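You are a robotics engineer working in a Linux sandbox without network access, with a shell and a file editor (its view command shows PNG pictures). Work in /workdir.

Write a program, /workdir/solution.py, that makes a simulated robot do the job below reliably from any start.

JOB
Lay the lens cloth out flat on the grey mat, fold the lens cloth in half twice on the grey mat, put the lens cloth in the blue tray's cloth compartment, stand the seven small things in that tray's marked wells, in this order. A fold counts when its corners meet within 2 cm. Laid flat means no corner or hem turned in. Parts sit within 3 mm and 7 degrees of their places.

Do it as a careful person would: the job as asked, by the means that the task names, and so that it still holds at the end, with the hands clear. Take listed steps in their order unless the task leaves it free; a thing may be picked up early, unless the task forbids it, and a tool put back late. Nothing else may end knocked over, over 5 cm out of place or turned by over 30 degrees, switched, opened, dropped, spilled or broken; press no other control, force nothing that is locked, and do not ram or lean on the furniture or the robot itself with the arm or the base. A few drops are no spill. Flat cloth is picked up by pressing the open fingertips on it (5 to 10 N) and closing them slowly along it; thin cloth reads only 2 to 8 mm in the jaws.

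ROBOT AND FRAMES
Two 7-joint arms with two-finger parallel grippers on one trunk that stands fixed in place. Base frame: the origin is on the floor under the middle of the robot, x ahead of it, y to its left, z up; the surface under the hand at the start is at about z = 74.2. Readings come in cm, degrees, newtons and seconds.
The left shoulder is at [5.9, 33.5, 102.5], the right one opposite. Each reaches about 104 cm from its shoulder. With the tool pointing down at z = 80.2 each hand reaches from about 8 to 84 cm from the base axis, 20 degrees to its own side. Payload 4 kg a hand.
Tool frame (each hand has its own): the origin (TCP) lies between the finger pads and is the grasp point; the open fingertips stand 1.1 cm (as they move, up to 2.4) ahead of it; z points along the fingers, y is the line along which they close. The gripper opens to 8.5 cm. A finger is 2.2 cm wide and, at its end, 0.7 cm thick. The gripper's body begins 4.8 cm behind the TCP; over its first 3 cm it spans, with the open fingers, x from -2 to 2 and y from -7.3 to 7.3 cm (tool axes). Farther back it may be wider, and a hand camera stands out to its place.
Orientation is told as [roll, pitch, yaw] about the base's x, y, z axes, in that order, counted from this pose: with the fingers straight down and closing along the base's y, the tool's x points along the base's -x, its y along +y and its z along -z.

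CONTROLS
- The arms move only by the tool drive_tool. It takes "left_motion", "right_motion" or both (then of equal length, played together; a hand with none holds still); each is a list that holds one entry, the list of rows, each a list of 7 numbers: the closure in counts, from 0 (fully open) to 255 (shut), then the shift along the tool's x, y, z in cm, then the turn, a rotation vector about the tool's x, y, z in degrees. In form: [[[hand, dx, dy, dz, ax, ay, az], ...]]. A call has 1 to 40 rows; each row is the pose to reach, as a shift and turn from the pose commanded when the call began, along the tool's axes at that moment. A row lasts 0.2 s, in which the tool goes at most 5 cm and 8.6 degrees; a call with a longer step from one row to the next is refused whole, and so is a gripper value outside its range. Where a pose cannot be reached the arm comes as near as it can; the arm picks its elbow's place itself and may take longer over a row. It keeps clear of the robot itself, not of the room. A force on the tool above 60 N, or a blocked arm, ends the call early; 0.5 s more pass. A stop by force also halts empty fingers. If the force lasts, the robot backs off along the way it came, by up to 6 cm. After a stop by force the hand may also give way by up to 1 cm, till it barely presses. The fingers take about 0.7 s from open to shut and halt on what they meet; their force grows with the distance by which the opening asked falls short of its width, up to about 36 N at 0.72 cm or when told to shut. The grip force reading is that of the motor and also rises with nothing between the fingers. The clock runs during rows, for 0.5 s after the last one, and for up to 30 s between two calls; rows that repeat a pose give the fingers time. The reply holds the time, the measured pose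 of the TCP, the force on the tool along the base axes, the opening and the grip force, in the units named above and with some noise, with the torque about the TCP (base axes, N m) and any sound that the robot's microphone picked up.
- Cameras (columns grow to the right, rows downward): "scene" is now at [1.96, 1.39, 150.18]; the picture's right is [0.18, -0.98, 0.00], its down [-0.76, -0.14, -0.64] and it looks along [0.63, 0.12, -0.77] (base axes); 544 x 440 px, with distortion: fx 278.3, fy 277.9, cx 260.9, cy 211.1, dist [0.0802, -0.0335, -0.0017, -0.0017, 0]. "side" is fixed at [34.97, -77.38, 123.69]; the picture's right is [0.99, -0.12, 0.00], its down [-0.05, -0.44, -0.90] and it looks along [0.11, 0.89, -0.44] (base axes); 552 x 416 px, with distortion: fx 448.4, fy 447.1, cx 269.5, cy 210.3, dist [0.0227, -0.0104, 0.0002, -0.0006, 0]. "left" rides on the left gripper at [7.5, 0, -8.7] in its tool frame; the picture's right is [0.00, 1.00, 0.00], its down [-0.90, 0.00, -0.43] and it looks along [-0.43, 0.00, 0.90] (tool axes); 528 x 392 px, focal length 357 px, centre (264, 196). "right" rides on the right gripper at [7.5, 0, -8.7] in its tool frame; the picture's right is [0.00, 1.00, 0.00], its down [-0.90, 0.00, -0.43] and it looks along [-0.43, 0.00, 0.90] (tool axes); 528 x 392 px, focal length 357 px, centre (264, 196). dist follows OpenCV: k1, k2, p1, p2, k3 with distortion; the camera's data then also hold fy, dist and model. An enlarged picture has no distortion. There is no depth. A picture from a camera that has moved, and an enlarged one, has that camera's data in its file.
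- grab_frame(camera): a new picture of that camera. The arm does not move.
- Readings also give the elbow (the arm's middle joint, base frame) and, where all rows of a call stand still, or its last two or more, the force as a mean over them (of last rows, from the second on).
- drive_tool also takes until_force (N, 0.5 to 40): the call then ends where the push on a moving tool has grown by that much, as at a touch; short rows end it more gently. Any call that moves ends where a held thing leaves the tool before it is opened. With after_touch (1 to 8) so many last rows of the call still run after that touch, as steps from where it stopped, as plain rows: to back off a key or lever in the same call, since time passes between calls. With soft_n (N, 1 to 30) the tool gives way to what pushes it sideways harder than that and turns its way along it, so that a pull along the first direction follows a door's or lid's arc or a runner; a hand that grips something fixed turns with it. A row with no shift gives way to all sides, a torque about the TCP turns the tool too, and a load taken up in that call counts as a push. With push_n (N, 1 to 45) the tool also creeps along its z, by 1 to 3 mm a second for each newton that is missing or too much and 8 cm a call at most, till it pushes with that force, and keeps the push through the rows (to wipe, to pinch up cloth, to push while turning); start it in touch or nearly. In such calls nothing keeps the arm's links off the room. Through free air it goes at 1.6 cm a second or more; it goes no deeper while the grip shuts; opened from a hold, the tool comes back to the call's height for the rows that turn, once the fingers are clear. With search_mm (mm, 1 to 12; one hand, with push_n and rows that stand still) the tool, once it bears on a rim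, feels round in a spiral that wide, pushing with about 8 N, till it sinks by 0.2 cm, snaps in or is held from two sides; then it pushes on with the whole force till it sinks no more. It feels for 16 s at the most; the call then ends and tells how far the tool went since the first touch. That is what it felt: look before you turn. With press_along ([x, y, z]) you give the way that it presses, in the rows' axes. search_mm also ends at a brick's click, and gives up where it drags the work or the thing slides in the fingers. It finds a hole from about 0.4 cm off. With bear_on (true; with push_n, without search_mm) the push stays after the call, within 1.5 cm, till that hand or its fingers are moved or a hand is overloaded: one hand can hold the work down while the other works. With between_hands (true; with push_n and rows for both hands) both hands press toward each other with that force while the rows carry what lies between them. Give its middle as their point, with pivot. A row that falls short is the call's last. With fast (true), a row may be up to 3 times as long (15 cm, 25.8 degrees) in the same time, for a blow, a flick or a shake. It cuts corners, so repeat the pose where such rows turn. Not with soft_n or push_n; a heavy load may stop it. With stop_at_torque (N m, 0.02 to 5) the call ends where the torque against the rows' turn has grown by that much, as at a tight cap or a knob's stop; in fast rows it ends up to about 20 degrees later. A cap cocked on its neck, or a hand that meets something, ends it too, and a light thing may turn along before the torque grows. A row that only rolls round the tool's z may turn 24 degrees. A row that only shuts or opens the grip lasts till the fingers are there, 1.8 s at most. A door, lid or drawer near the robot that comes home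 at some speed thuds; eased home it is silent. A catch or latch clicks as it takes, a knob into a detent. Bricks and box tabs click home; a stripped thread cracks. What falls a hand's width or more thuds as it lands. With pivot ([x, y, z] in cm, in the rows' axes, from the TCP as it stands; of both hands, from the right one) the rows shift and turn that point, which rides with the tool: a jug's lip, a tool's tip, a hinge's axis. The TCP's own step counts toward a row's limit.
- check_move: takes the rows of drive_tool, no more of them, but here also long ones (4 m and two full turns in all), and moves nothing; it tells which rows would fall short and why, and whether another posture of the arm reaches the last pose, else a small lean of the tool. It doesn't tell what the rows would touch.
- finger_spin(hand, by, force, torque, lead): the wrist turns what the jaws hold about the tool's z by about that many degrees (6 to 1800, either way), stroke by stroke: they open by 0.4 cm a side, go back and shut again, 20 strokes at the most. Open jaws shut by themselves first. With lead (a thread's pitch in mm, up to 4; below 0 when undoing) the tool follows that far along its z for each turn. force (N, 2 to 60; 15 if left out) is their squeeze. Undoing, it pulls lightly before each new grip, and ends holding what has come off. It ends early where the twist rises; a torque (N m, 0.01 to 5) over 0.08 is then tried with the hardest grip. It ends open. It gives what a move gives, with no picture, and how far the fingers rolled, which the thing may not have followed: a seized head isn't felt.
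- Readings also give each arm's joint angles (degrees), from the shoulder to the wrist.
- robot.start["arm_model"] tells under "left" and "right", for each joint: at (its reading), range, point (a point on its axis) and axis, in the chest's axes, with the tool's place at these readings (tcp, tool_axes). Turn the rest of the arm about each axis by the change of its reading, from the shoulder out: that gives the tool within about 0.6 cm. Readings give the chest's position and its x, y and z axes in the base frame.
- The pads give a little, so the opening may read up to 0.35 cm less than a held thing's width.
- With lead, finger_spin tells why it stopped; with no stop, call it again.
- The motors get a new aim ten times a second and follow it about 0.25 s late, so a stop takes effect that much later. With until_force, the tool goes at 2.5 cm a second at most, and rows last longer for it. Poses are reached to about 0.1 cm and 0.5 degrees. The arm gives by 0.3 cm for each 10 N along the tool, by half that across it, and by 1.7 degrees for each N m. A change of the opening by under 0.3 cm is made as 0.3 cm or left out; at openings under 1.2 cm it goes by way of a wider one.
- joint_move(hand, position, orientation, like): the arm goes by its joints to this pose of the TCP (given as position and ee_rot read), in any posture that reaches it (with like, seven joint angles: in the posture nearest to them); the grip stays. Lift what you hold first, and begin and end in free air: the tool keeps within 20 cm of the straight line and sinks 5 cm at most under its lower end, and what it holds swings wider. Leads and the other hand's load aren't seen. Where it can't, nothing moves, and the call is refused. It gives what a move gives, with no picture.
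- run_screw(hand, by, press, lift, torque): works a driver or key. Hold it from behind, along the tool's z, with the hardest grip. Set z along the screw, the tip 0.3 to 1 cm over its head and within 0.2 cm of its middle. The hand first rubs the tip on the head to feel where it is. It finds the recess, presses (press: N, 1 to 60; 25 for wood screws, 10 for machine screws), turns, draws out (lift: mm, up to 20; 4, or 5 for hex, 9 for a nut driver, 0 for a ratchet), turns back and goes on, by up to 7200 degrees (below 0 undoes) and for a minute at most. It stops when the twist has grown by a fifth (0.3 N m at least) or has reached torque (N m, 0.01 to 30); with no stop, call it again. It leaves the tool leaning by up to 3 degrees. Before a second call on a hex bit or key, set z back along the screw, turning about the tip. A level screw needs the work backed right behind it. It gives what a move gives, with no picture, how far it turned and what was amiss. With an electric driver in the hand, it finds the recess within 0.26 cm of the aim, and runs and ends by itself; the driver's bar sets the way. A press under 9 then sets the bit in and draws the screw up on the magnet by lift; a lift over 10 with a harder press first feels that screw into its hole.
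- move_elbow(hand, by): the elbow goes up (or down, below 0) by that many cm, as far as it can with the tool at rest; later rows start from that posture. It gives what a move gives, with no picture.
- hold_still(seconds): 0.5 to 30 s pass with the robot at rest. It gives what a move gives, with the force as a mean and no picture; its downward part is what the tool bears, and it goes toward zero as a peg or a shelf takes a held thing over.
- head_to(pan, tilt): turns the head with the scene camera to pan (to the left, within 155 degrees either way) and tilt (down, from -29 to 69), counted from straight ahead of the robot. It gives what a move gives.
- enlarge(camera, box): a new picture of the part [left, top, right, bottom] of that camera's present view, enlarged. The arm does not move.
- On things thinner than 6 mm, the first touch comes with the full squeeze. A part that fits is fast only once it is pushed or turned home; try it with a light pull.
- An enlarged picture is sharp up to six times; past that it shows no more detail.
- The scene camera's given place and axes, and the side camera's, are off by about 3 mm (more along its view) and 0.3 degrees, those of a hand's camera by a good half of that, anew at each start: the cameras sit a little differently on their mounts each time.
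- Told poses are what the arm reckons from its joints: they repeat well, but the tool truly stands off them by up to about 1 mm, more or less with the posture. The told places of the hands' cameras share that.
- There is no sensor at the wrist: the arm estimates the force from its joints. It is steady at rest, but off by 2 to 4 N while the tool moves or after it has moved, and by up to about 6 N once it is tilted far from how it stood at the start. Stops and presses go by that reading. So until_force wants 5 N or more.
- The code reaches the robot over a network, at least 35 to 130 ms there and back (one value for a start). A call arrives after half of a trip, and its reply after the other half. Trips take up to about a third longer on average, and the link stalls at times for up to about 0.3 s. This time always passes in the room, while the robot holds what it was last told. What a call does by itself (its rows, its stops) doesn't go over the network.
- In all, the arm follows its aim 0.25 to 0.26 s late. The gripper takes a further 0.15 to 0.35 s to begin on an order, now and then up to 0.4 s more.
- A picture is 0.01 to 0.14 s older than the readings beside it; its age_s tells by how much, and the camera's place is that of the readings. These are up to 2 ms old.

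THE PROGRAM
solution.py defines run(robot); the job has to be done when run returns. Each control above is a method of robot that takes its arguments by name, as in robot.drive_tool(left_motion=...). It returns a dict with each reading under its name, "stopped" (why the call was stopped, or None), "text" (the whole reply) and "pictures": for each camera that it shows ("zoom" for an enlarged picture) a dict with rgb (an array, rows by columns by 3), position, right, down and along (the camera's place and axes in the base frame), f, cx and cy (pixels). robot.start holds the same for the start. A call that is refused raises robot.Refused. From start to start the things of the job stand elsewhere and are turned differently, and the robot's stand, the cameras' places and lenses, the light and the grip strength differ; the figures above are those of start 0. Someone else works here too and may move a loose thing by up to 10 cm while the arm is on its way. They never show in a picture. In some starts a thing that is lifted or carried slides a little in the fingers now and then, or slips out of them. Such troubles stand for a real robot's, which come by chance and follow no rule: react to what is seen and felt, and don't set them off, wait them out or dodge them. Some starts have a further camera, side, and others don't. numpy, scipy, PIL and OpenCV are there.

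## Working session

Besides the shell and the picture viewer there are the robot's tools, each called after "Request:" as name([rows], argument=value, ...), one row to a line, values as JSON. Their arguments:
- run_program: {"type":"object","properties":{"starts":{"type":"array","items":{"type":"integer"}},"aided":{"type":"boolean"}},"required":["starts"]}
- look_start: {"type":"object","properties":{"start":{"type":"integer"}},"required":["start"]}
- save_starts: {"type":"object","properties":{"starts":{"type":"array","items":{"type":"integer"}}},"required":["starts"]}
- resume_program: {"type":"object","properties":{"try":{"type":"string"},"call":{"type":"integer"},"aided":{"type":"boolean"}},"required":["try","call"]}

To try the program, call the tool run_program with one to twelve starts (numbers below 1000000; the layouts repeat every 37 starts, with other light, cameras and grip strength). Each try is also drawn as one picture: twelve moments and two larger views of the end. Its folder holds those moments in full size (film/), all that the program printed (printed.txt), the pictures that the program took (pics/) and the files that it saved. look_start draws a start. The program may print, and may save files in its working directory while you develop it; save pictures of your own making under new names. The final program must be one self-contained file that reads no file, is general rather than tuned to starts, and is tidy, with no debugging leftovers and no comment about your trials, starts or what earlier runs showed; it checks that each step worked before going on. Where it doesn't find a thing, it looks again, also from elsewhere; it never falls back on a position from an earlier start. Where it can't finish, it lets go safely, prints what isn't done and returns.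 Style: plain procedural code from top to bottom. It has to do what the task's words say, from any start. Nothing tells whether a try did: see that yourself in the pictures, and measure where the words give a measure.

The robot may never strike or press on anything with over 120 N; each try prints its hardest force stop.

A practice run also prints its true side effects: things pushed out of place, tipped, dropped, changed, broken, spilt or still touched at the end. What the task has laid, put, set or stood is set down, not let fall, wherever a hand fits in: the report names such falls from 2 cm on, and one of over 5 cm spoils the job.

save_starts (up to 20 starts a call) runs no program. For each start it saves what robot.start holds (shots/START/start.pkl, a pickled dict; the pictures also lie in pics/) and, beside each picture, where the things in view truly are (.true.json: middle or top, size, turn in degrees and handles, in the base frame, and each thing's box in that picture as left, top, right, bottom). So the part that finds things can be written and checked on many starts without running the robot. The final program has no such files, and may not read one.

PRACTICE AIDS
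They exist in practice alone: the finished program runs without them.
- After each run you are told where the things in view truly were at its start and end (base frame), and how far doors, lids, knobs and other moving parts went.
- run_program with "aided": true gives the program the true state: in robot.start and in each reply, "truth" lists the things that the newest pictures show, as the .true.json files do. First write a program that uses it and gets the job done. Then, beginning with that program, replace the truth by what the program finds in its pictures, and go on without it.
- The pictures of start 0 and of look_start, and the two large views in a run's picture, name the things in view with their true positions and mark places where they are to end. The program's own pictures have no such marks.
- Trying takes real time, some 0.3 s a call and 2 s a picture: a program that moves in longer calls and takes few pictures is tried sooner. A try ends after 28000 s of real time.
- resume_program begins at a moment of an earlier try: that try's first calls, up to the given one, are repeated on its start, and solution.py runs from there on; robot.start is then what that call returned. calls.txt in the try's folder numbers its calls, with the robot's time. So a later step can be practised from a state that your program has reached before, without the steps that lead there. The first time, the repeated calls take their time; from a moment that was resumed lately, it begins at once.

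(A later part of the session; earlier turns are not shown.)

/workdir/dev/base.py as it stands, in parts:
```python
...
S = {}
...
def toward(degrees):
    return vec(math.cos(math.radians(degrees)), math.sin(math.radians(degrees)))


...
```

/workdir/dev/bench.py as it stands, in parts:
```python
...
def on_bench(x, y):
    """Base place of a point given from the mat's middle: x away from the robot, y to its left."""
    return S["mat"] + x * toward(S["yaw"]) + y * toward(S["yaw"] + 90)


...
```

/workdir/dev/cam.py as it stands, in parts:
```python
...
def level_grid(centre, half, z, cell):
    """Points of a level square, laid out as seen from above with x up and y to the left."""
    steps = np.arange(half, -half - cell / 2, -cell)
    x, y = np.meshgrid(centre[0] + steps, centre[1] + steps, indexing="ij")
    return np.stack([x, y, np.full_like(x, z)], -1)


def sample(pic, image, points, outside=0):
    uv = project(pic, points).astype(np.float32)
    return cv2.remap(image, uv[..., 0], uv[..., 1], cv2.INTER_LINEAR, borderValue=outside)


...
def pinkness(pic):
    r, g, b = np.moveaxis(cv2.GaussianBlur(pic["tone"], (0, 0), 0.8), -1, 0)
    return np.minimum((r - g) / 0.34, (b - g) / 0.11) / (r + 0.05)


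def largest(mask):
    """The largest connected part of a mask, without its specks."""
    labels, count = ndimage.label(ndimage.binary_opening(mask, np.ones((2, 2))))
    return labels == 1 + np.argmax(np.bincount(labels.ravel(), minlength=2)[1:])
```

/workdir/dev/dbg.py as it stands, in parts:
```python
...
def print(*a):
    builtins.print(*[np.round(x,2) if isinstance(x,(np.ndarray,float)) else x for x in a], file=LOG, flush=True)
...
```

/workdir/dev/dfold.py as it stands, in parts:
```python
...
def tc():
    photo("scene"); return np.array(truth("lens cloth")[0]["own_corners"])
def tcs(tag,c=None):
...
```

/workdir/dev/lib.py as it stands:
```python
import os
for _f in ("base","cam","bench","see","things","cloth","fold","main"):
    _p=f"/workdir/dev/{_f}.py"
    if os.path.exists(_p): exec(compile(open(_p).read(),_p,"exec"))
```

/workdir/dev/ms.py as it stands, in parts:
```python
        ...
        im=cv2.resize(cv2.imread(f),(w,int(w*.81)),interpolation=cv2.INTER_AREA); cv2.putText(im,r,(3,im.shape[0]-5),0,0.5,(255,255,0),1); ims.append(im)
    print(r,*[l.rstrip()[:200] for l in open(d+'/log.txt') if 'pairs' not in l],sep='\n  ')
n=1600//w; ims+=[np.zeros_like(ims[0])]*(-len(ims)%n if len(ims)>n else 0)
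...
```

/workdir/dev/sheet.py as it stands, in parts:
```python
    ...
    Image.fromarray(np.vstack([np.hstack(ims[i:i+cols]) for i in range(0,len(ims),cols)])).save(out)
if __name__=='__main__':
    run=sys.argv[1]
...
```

View /tmp/a.png

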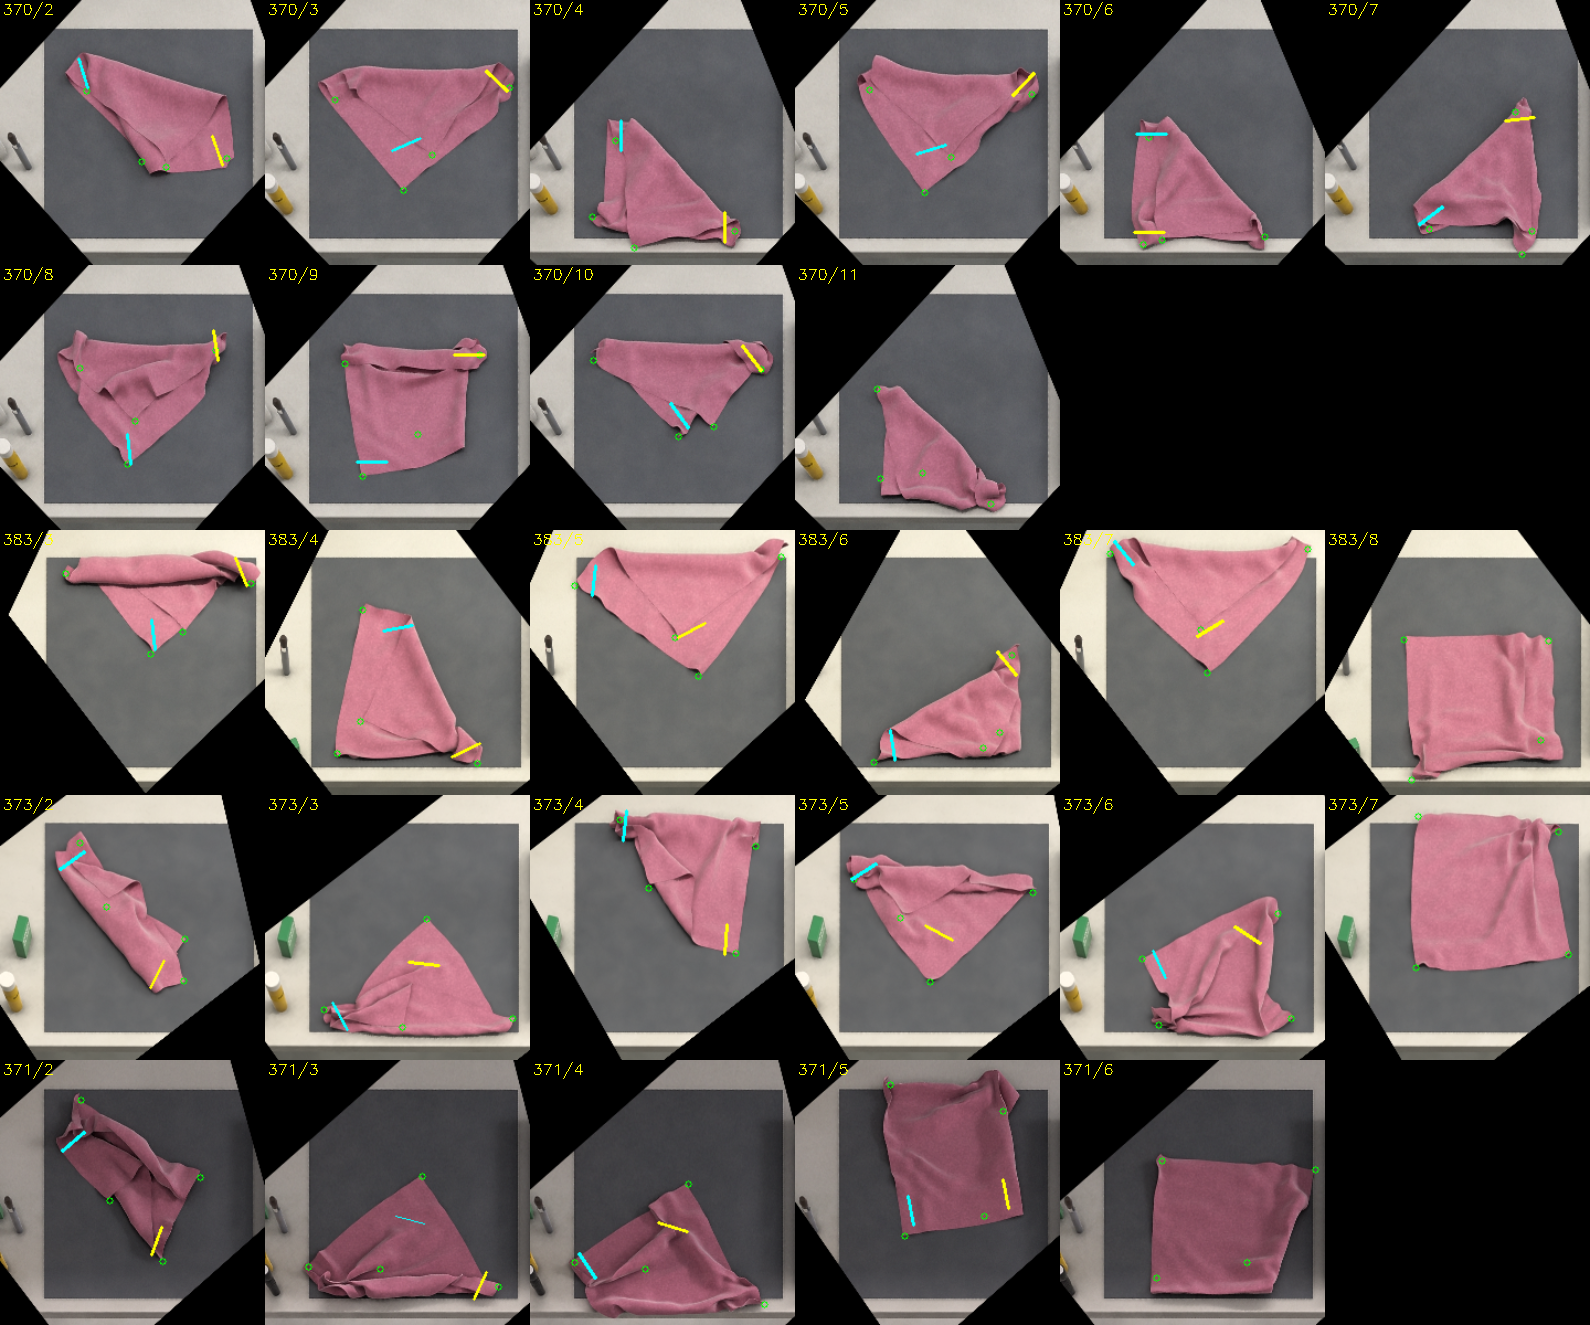

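```bash
cd /workdir; cat > dev/t_apex.py <<'E'
exec(open('dev/lib.py').read())
import pickle,glob,sys
def load(f):
    pic,white,mat,yaw,t=pickle.load(open(f,'rb')); pic['tone']=(pic['rgb']/white).astype(np.float32); S.update(mat=mat,yaw=yaw); return pic,t
def seams(pic):
    light=np.log(pic['tone'].sum(-1)+0.02)
    xx,xy,yy=(ndimage.gaussian_filter(light,1.1,order=o) for o in ((0,2),(1,1),(2,0)))
    return (xx+yy)/2+np.hypot((xx-yy)/2,xy)
cases=[]
for d in sorted(glob.glob('runs/040_*')+glob.glob('runs/041_*')+glob.glob('runs/069_*')):
    cur=None; L=[]
    for l in open(d+'/log.txt'):
        m=re.search(r'see (\d+) share ([\d.]+)',l)
        if m: cur=dict(k=int(m[1]),share=float(m[2]),p=[],d=d); L.append(cur)
        m=re.search(r'pinch (\w+) \[\s*(\S+)\s+(\S+)\s*\] (-?\d+)',l)
        if m and cur: cur['p'].append((m[1],float(m[2]),float(m[3]),int(m[4])))
    for a,b in zip(L,L[1:]):
        if len(a['p'])==2 and a['k']>1 and a['share']<0.66: a['next']=b['share']; cases.append(a)
if __name__=='__main__':
    print(len(cases),np.mean([c['next']>0.66 for c in cases]))
    ims=[]
    for c in sorted(cases,key=lambda c:c['next'])[int(sys.argv[1]):int(sys.argv[2])]:
        pic,t=load('%s/c%02d.pkl'%(c['d'],c['k'])); g=level_grid(S['mat'],30,74.5,0.5); m=largest(sample(pic,pinkness(pic),g)>0.5); mid=(g[m].min(0)+g[m].max(0))[:2]/2
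        g=level_grid(mid,18,74.5,0.1); im=sample(pic,pic['rgb'],g)[...,::-1].copy(); s=sample(pic,seams(pic),g); inner=ndimage.binary_erosion(sample(pic,pinkness(pic),g)>0.5,iterations=4)
        im=np.clip(im*(150/np.median(im[inner][:,2]+1.0))*1.3,0,255).astype(np.uint8)
        a=np.clip((s-0.006)/0.012,0,1)*inner; im=(im*(1-a[...,None])).astype(np.uint8)
        px=lambda q:tuple(int(v) for v in ((mid+18-q[:2])/0.1)[::-1])
        for h,x,y,yaw in c['p']:
            q=on_bench(x,y); cv2.polylines(im,[np.array([px(q+a*toward(yaw+90)*3.3+b*toward(yaw)*1.1) for a,b in((1,1),(1,-1),(-1,-1),(-1,1))])],True,(255,255,0),1)
        if t:
            for q in t[0]['own_corners']: cv2.circle(im,px(np.array(q)),4,(0,255,0),2)
        im=cv2.resize(im,(228,228),interpolation=cv2.INTER_AREA)
        cv2.putText(im,"%s/%d %.2f>%.2f"%(c['d'].split('start')[1],c['k'],c['share'],c['next']),(2,12),0,0.45,(0,255,255),1); ims.append(im)
    ims+=[0*ims[0]]*(-len(ims)%8); cv2.imwrite('/tmp/a.png',np.vstack([np.hstack(ims[i:i+8]) for i in range(0,len(ims),8)]))
E
python3 dev/t_apex.py 0 48
```

```text
165 0.2727272727272727
```

View /tmp/a.png

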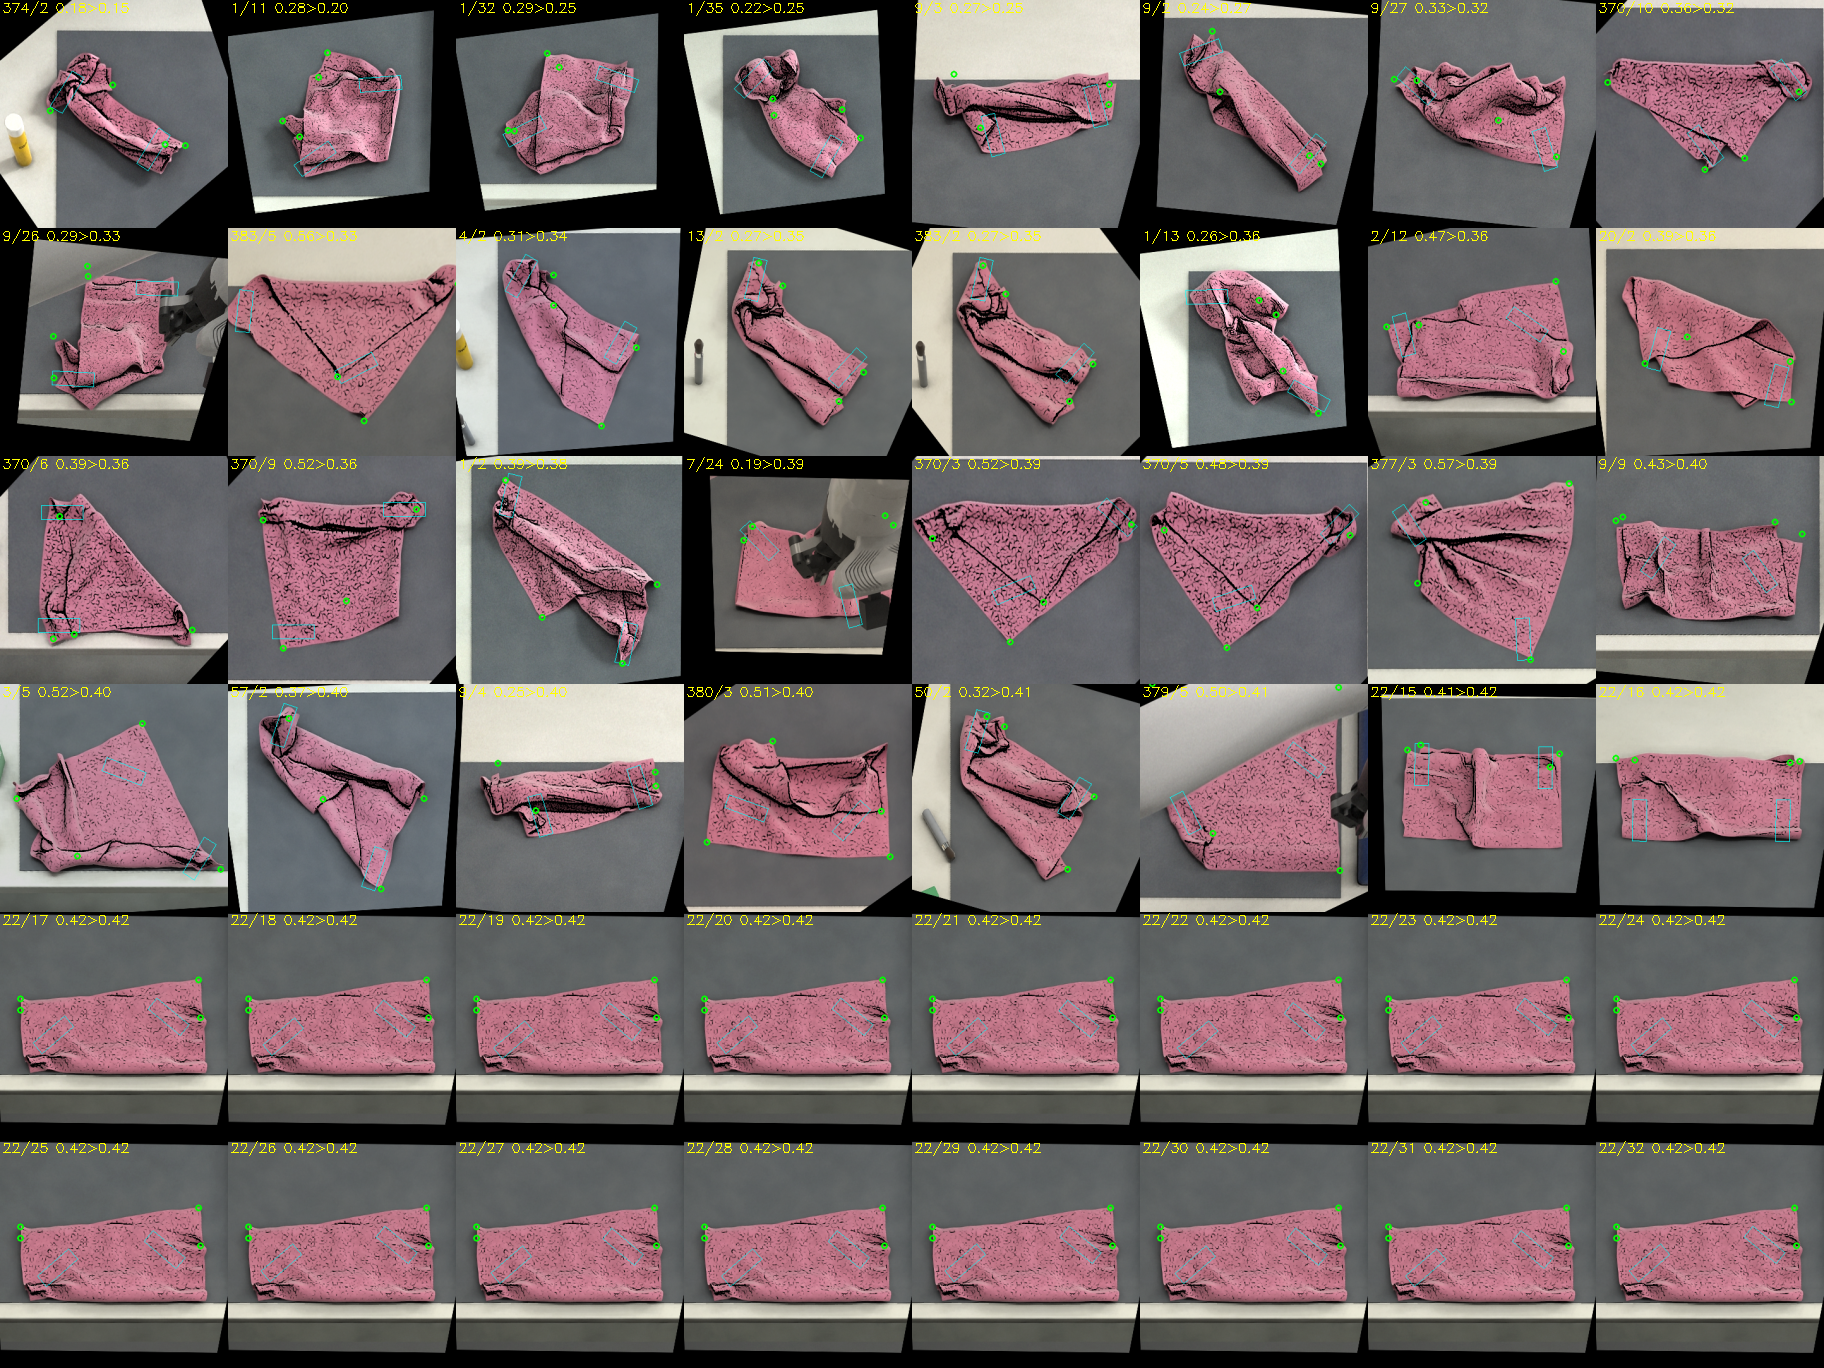

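```bash
cd /workdir; python3 - <<'E'
s=open('dev/t_apex.py').read()
a=s.index('def seams'); b=s.index('cases=[]')
s=s[:a]+'''def seams(pic,length=25):
    light=np.log(pic['tone'].sum(-1)+0.02)
    xx,xy,yy=(ndimage.gaussian_filter(light,1.0,order=o) for o in ((0,2),(1,1),(2,0)))
    best=0
    for a in range(0,180,10):
        c,s=toward(a); k=np.zeros((length,length),np.uint8); r=length//2
        cv2.line(k,(round(r-r*c),round(r-r*s)),(round(r+r*c),round(r+r*s)),1)
        best=np.maximum(best,cv2.filter2D(np.minimum(s*s*xx-2*c*s*xy+c*c*yy,0.02),-1,k/k.sum()))
    return best
'''+s[b:]
s=s.replace("a['share']<0.66:","a['share']<0.66 and not (d.endswith('start22') and a['k']>16):").replace("(s-0.006)/0.012","(s-0.004)/0.006")
open('dev/t_apex.py','w').write(s)
E
ls -d runs/04[01]_* | tr '\n' ' '; python3 dev/t_apex.py 40 96; cp /tmp/a.png /tmp/b.png; python3 dev/t_apex.py 96 152
```

```text
runs/040_start0 runs/040_start1 runs/040_start13 runs/040_start16 runs/040_start2 runs/040_start20 runs/040_start22 runs/040_start4 runs/040_start6 runs/040_start7 runs/040_start8 runs/040_start9 runs/041_start13 runs/041_start131 runs/041_start20 runs/041_start28 runs/041_start3 runs/041_start40 runs/041_start45 runs/041_start50 runs/041_start57 runs/041_start8 runs/041_start9 runs/041_start94 144 0.3125
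144 0.3125
```

View /tmp/b.png

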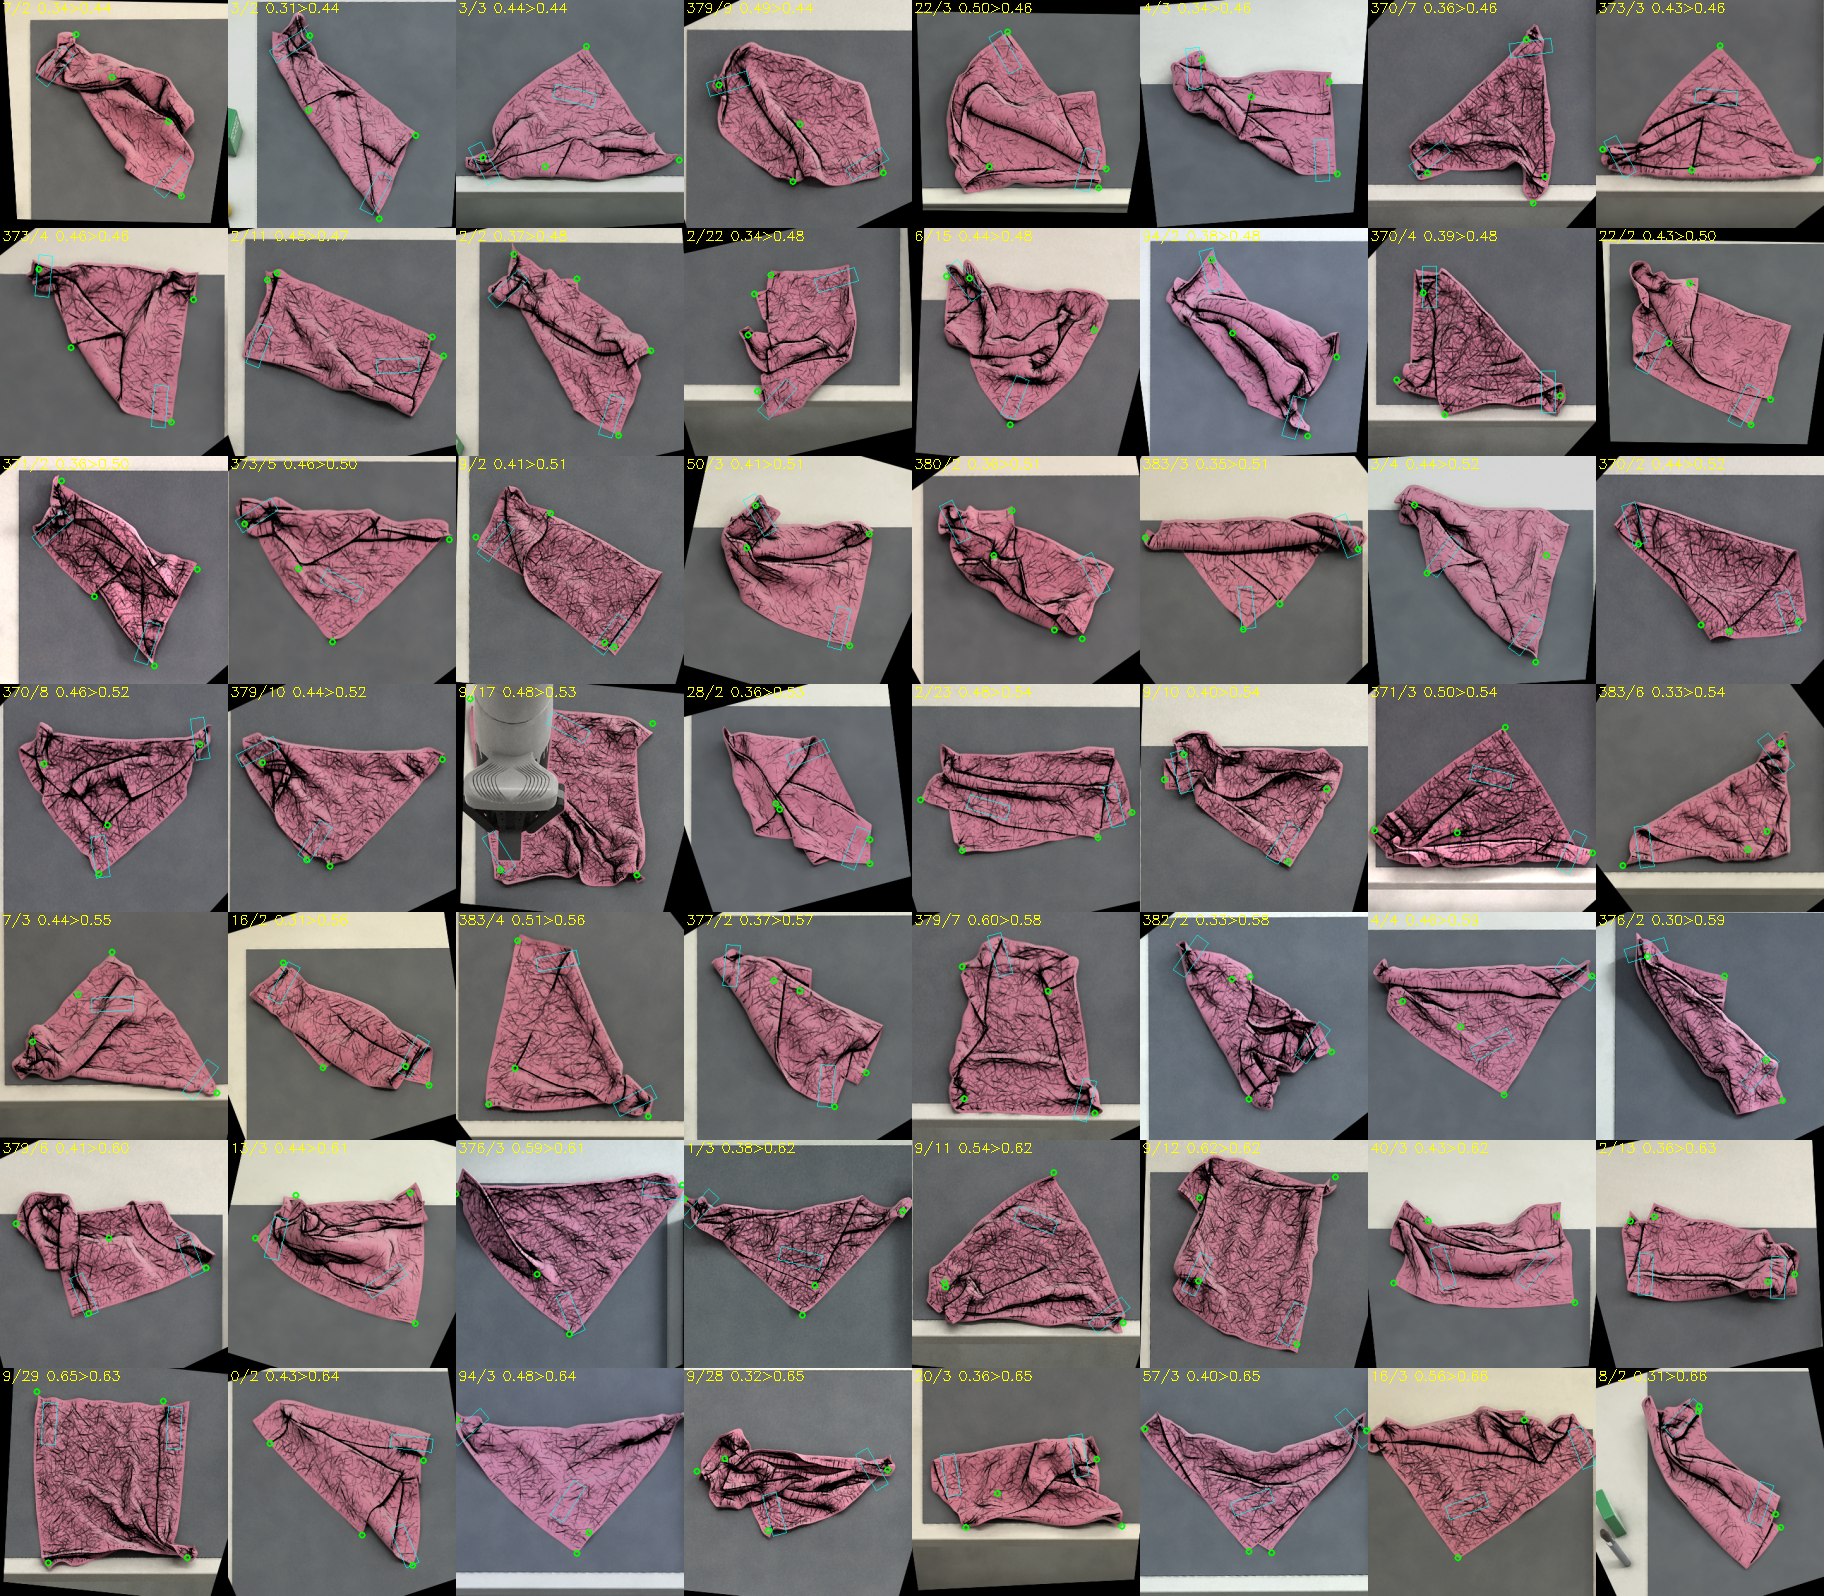

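View /tmp/a.png

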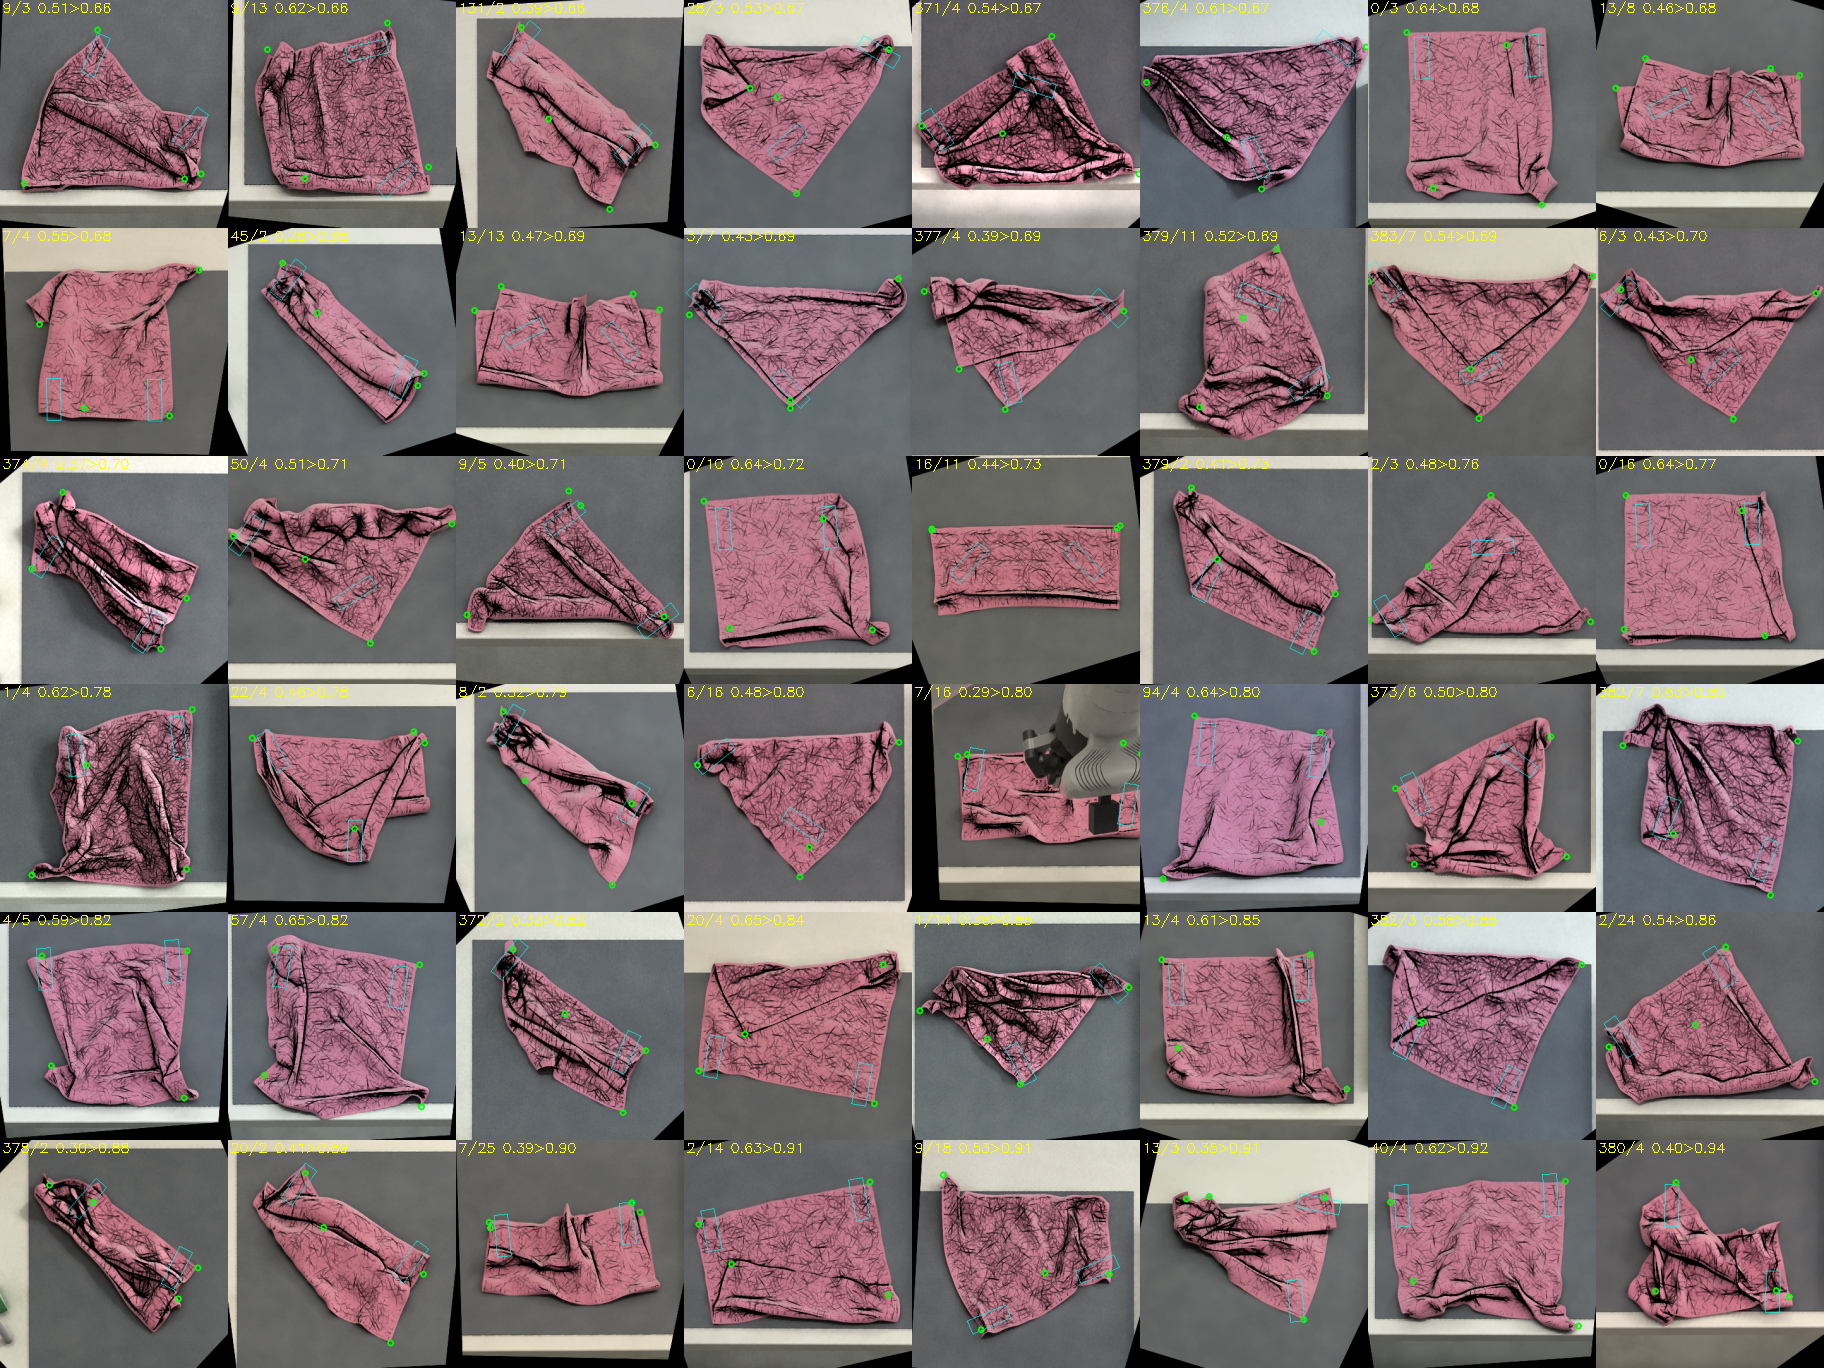

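```bash
cd /workdir; cat > dev/fs.py <<'E'
import sys,glob,pickle,cv2,numpy as np
w=int(sys.argv[2]); want=sys.argv[3].split(','); rows=[]
for d in sorted(sum([glob.glob('/workdir/runs/%s*'%r) for r in sys.argv[1].split(',')],[])):
    tags=[(pickle.load(open(f,'rb'))['tag'],f.replace('/P','/s').replace('.pkl','.png')) for f in sorted(glob.glob(d+'/P*.pkl'))]
    if not tags: continue
    r=[]
    for t in want:
        name,_,k=t.partition(':'); fs=[f for g,f in tags if g.startswith(name)]
        try: im=cv2.resize(cv2.imread(fs[int(k or -1)]),(w,int(w*.8)),interpolation=cv2.INTER_AREA)
        except IndexError: im=np.zeros((int(w*.8),w,3),np.uint8)
        r.append(im)
    cv2.putText(r[0],d.split('start')[1],(3,int(w*.8)-5),0,0.6,(255,255,0),2); rows.append(np.hstack(r))
cv2.imwrite('/tmp/a.png',np.vstack(rows))
E
python3 dev/fs.py 069 265 flat,fold1,hem:0,hem,fold2,tray,corner; for s in 371 372 373 374 376 380 382 383; do echo == $s; grep -A60 SQUARED runs/069_start$s/log.txt | grep -E "hems|shut (l|r)|touch|scoop|stroke|  w " | cut -c1-130 | sed 's/strength.*//; s/hems \[\[.*\]\] /hems /; s/^#[0-9]* t=[0-9]* rt=[0-9]*//; s/F \[.*//; s/lean \[[^]]*\]//' | tr -s ' ' | tr '\n' ';'; echo; done
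```

```text
== 371
 hems [0.81 0.3 ] ; touch r tip z 74.36 ; hems [0.78 1.02] ; touch r tip z 74.39 ; hems [1.17 1.32] ; shut right w 0.41 pitch 22 err [ 0.1 -0.2 0.7]; shut left w 0.41 pitch 18 err [0.1 0.1 0.6]; w [0.24, 0.41] 12.5; scoop w 0.81; scooped [-13.5 7.9] [[0.0,0.0,0.0],[0.1,-0.8,0.0],[-1.7,0.2,0.5],[-0.3,0.1,0.6]] P 0.81 1.4 XY 2.06 top 77.; touch r tip z 77.21 ; stroke r [-0.8 -0.1] [-13.3 -25.4] [[0.0,0.0,0.4],[0.1,0.5,0.2],[-1.2,-0.0,0.6],[0.4,0.3,0.9]] P 0.51 1.63 XY; touch r tip z 77.31 ; stroke r [-0.8 -0.1] [-13.3 -25.4] [[0.0,0.0,0.4],[0.1,0.5,0.2],[-1.2,-0.0,0.6],[0.4,0.3,0.9]] P 0.51 1.63 XY;
== 372
 hems [0.63 0.36] ; touch r tip z 74.38 ; hems [0.75 1.17] ; touch r tip z 74.37 ; hems [1.05 1.5 ] ; shut right w 0.35 pitch 22 err [0.1 0.2 0.6]; shut left w 0.61 pitch 18 err [ 0. -0.4 0.6]; w [0.24, 0.32] 12.7; touch l tip z 74.48 ; stroke l [-0.6 -0.5] [-11.4 7.1] [[0.0,0.0,0.0],[-0.2,-0.3,0.0],[-3.0,0.4,0.0],[-1.2,0.1,0.4]] P 0.36 1.82 X; scoop w 0.35; scooped [-11.4 7.1] [[0.0,0.0,0.0],[-0.2,-0.3,0.0],[-3.0,0.5,0.0],[-0.8,0.1,0.3]] P 0.36 2.24 XY 3.04 top 77;
== 373
 hems [0.45 0.27] ; touch r tip z 74.36 ; hems [1.41 1.02] ; shut right w 0.36 pitch 22 err [0.1 0.3 0.6]; shut left w 0.25 pitch 18 err [0.1 0.2 0.5]; w [0.25, 0.36] 13.0; scoop w 0.73; scooped [-12.4 7.4] [[0.0,0.0,0.0],[0.5,-0.2,0.0],[0.5,0.4,1.4],[1.3,0.3,1.1]] P 0.54 0.81 XY 1.33 top 77.8; touch r tip z 77.31 ; stroke r [-1. 1.] [-14.1 -25.6] [[0.0,0.0,0.2],[0.7,0.6,0.2],[0.7,0.0,1.8],[1.5,-0.8,1.2]] P 0.92 1.13 XY 1.; touch r tip z 77.37 ; stroke r [-1. 1.] [-14.1 -25.6] [[0.0,0.0,0.2],[0.7,0.6,0.2],[0.7,0.0,1.8],[1.5,-0.8,1.2]] P 0.92 1.13 XY 1.;
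== 374
 hems [0.48 0.87] ; touch r tip z 74.34 ; hems [1.14 1.41] ; shut right w 0.29 pitch 22 err [0.1 0.1 0.6]; shut left w 0.25 pitch 18 err [ 0.1 -0.1 0.5]; w [0.25, 0.29] 12.6; touch l tip z 74.48 ; stroke l [-0.3 1. ] [-7. 8.9] [[0.0,0.0,0.0],[-0.9,-1.8,0.0],[1.1,0.0,0.6],[0.4,-0.8,0.6]] P 2.01 1.06 XY ; scoop w 0.51; scooped [-6.9 9.2] [[0.0,0.0,0.0],[-1.0,-2.1,0.0],[1.2,0.2,0.6],[1.0,-1.2,0.7]] P 2.33 1.41 XY 3.18 top 78.9; touch r tip z 74.86 ; stroke r [-1.7 1.8] [-14.5 -24.7] [[0.0,0.0,0.2],[-0.9,-2.7,0.2],[2.1,-0.1,1.0],[1.5,-1.8,0.8]] P 2.85 1.8 X; touch r tip z 74.66 ; stroke r [-1.1 0.9] [-14.7 -24.6] [[0.0,0.0,0.2],[-0.8,-2.8,0.2],[1.5,0.1,0.8],[0.7,-1.4,0.6]] P 2.91 1.7 XY;
== 376
 hems [0.48 0.27] ; touch r tip z 74.33 ; hems [0.66 0.96] ; touch r tip z 74.36 ; hems [1.11 1.53] ; shut right w 0.32 pitch 22 err [-0. 0. 0.6]; shut left w 0.4 pitch 1 err [0.1 0. 0.6]; w [0.28, 0.32] 11.9; touch l tip z 74.51 ; stroke l [-6.9 -1.6] [-14.7 6.6] [[0.0,0.0,0.0],[1.9,0.3,0.0],[-2.8,-0.5,0.1],[0.6,0.9,0.4]] P 1.92 3.68 XY; touch l tip z 74.53 ; stroke l [-0.9 -1. ] [-14.8 6.5] [[0.0,0.0,0.0],[2.0,0.3,0.0],[-3.4,-1.2,0.7],[-0.6,-0.0,0.2]] P 2.02 3.05 ; scoop w 0.64; scooped [-14.8 6.6] [[0.0,0.0,0.0],[2.0,0.3,0.0],[-3.3,-1.2,0.7],[-0.3,-0.7,0.1]] P 2.02 3.04 XY 5.51 top 7; touch r tip z 77.71 ; stroke r [-0.4 1.2] [-12.6 -25.1] [[0.0,0.0,0.2],[1.1,2.0,1.9],[-3.2,0.1,1.0],[-0.3,-0.5,0.5]] P 2.28 2.96 X; touch r tip z 77.85 ; stroke r [-0.4 1.2] [-12.6 -25.1] [[0.0,0.0,0.2],[1.1,2.0,1.9],[-3.2,0.1,1.0],[-0.3,-0.5,0.5]] P 2.28 2.96 X;
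== 380
 hems [0.81 0.39] ; touch r tip z 74.34 ; hems [1.14 0.96] ; shut right w 0.36 pitch 22 err [ 0.1 -0.2 0.6]; shut left w 0.16 pitch 18 err [-0.1 -0.1 0.5]; w [0.16, 0.33] 12.9; scoop w 0.6; scooped [-16.3 7.6] [[0.0,0.0,0.1],[-0.1,-1.3,0.2],[0.0,0.3,0.2],[0.9,-0.5,0.5]] P 1.3 1.2 XY 1.6 top 77.3; touch r tip z 77.64 ; stroke r [-0.8 1.1] [-15.5 -26.4] [[0.0,0.0,0.5],[0.3,-0.1,0.2],[-0.1,0.0,0.6],[0.9,-1.1,0.7]] P 0.32 1.49 X; touch r tip z 77.31 ; stroke r [-0.8 1.1] [-15.5 -26.4] [[0.0,0.0,0.5],[0.3,-0.1,0.2],[-0.1,0.0,0.6],[0.9,-1.1,0.7]] P 0.32 1.49 X;
== 382
 hems [0.39 0.39] ; touch r tip z 74.33 ; hems [0.84 0.96] ; touch r tip z 74.32 ; hems [1.2 1.44] ; shut right w 0.51 pitch 22 err [-0.1 0. 0.5]; shut left w 0.29 pitch 18 err [-0.1 0. 0.5]; w [0.29, 0.48] 12.8; scoop w 0.8; scooped [-12. 7.5] [[0.0,0.0,0.0],[-0.5,-1.0,0.0],[-0.5,-0.1,0.0],[0.3,0.2,1.1]] P 1.12 0.85 XY 1.44 top 7;
== 383
 hems [0. 0.] ; touch r tip z 74.39 ; hems [0.42 0.48] ; touch r tip z 74.38 ; hems [1.2 1.23] ; shut right w 0.35 pitch 21 err [ 0. -0. 0.6]; shut left w 0.68 pitch -4 err [0.2 0.1 0.6]; w [0.2, 0.35] 12.1; touch l tip z 74.52 ; stroke l [-0.3 -1. ] [-10.3 5.3] [[0.0,0.0,0.0],[-0.7,-1.3,0.1],[-1.0,1.5,0.0],[-0.5,1.0,0.1]] P 1.48 0.71 ; touch l tip z 74.53 ; stroke l [-0.1 -0.9] [-10.4 5.3] [[0.0,0.0,0.0],[-0.6,-1.2,0.1],[-1.1,1.0,0.0],[-0.6,0.7,0.1]] P 1.34 0.58 ; scoop w 0.47; scooped [-10.4 5.7] [[0.0,0.0,0.0],[-0.7,-1.8,0.1],[-1.2,1.0,0.0],[-0.5,0.5,0.2]] P 1.93 0.86 XY 2.84 top 7; touch r tip z 74.69 ; stroke r [-0.3 0.8] [-12.7 -24.5] [[0.0,0.0,0.5],[-0.4,0.9,1.0],[-0.9,0.4,0.7],[-0.4,-0.4,0.7]] P 0.98 0.94 ;
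```

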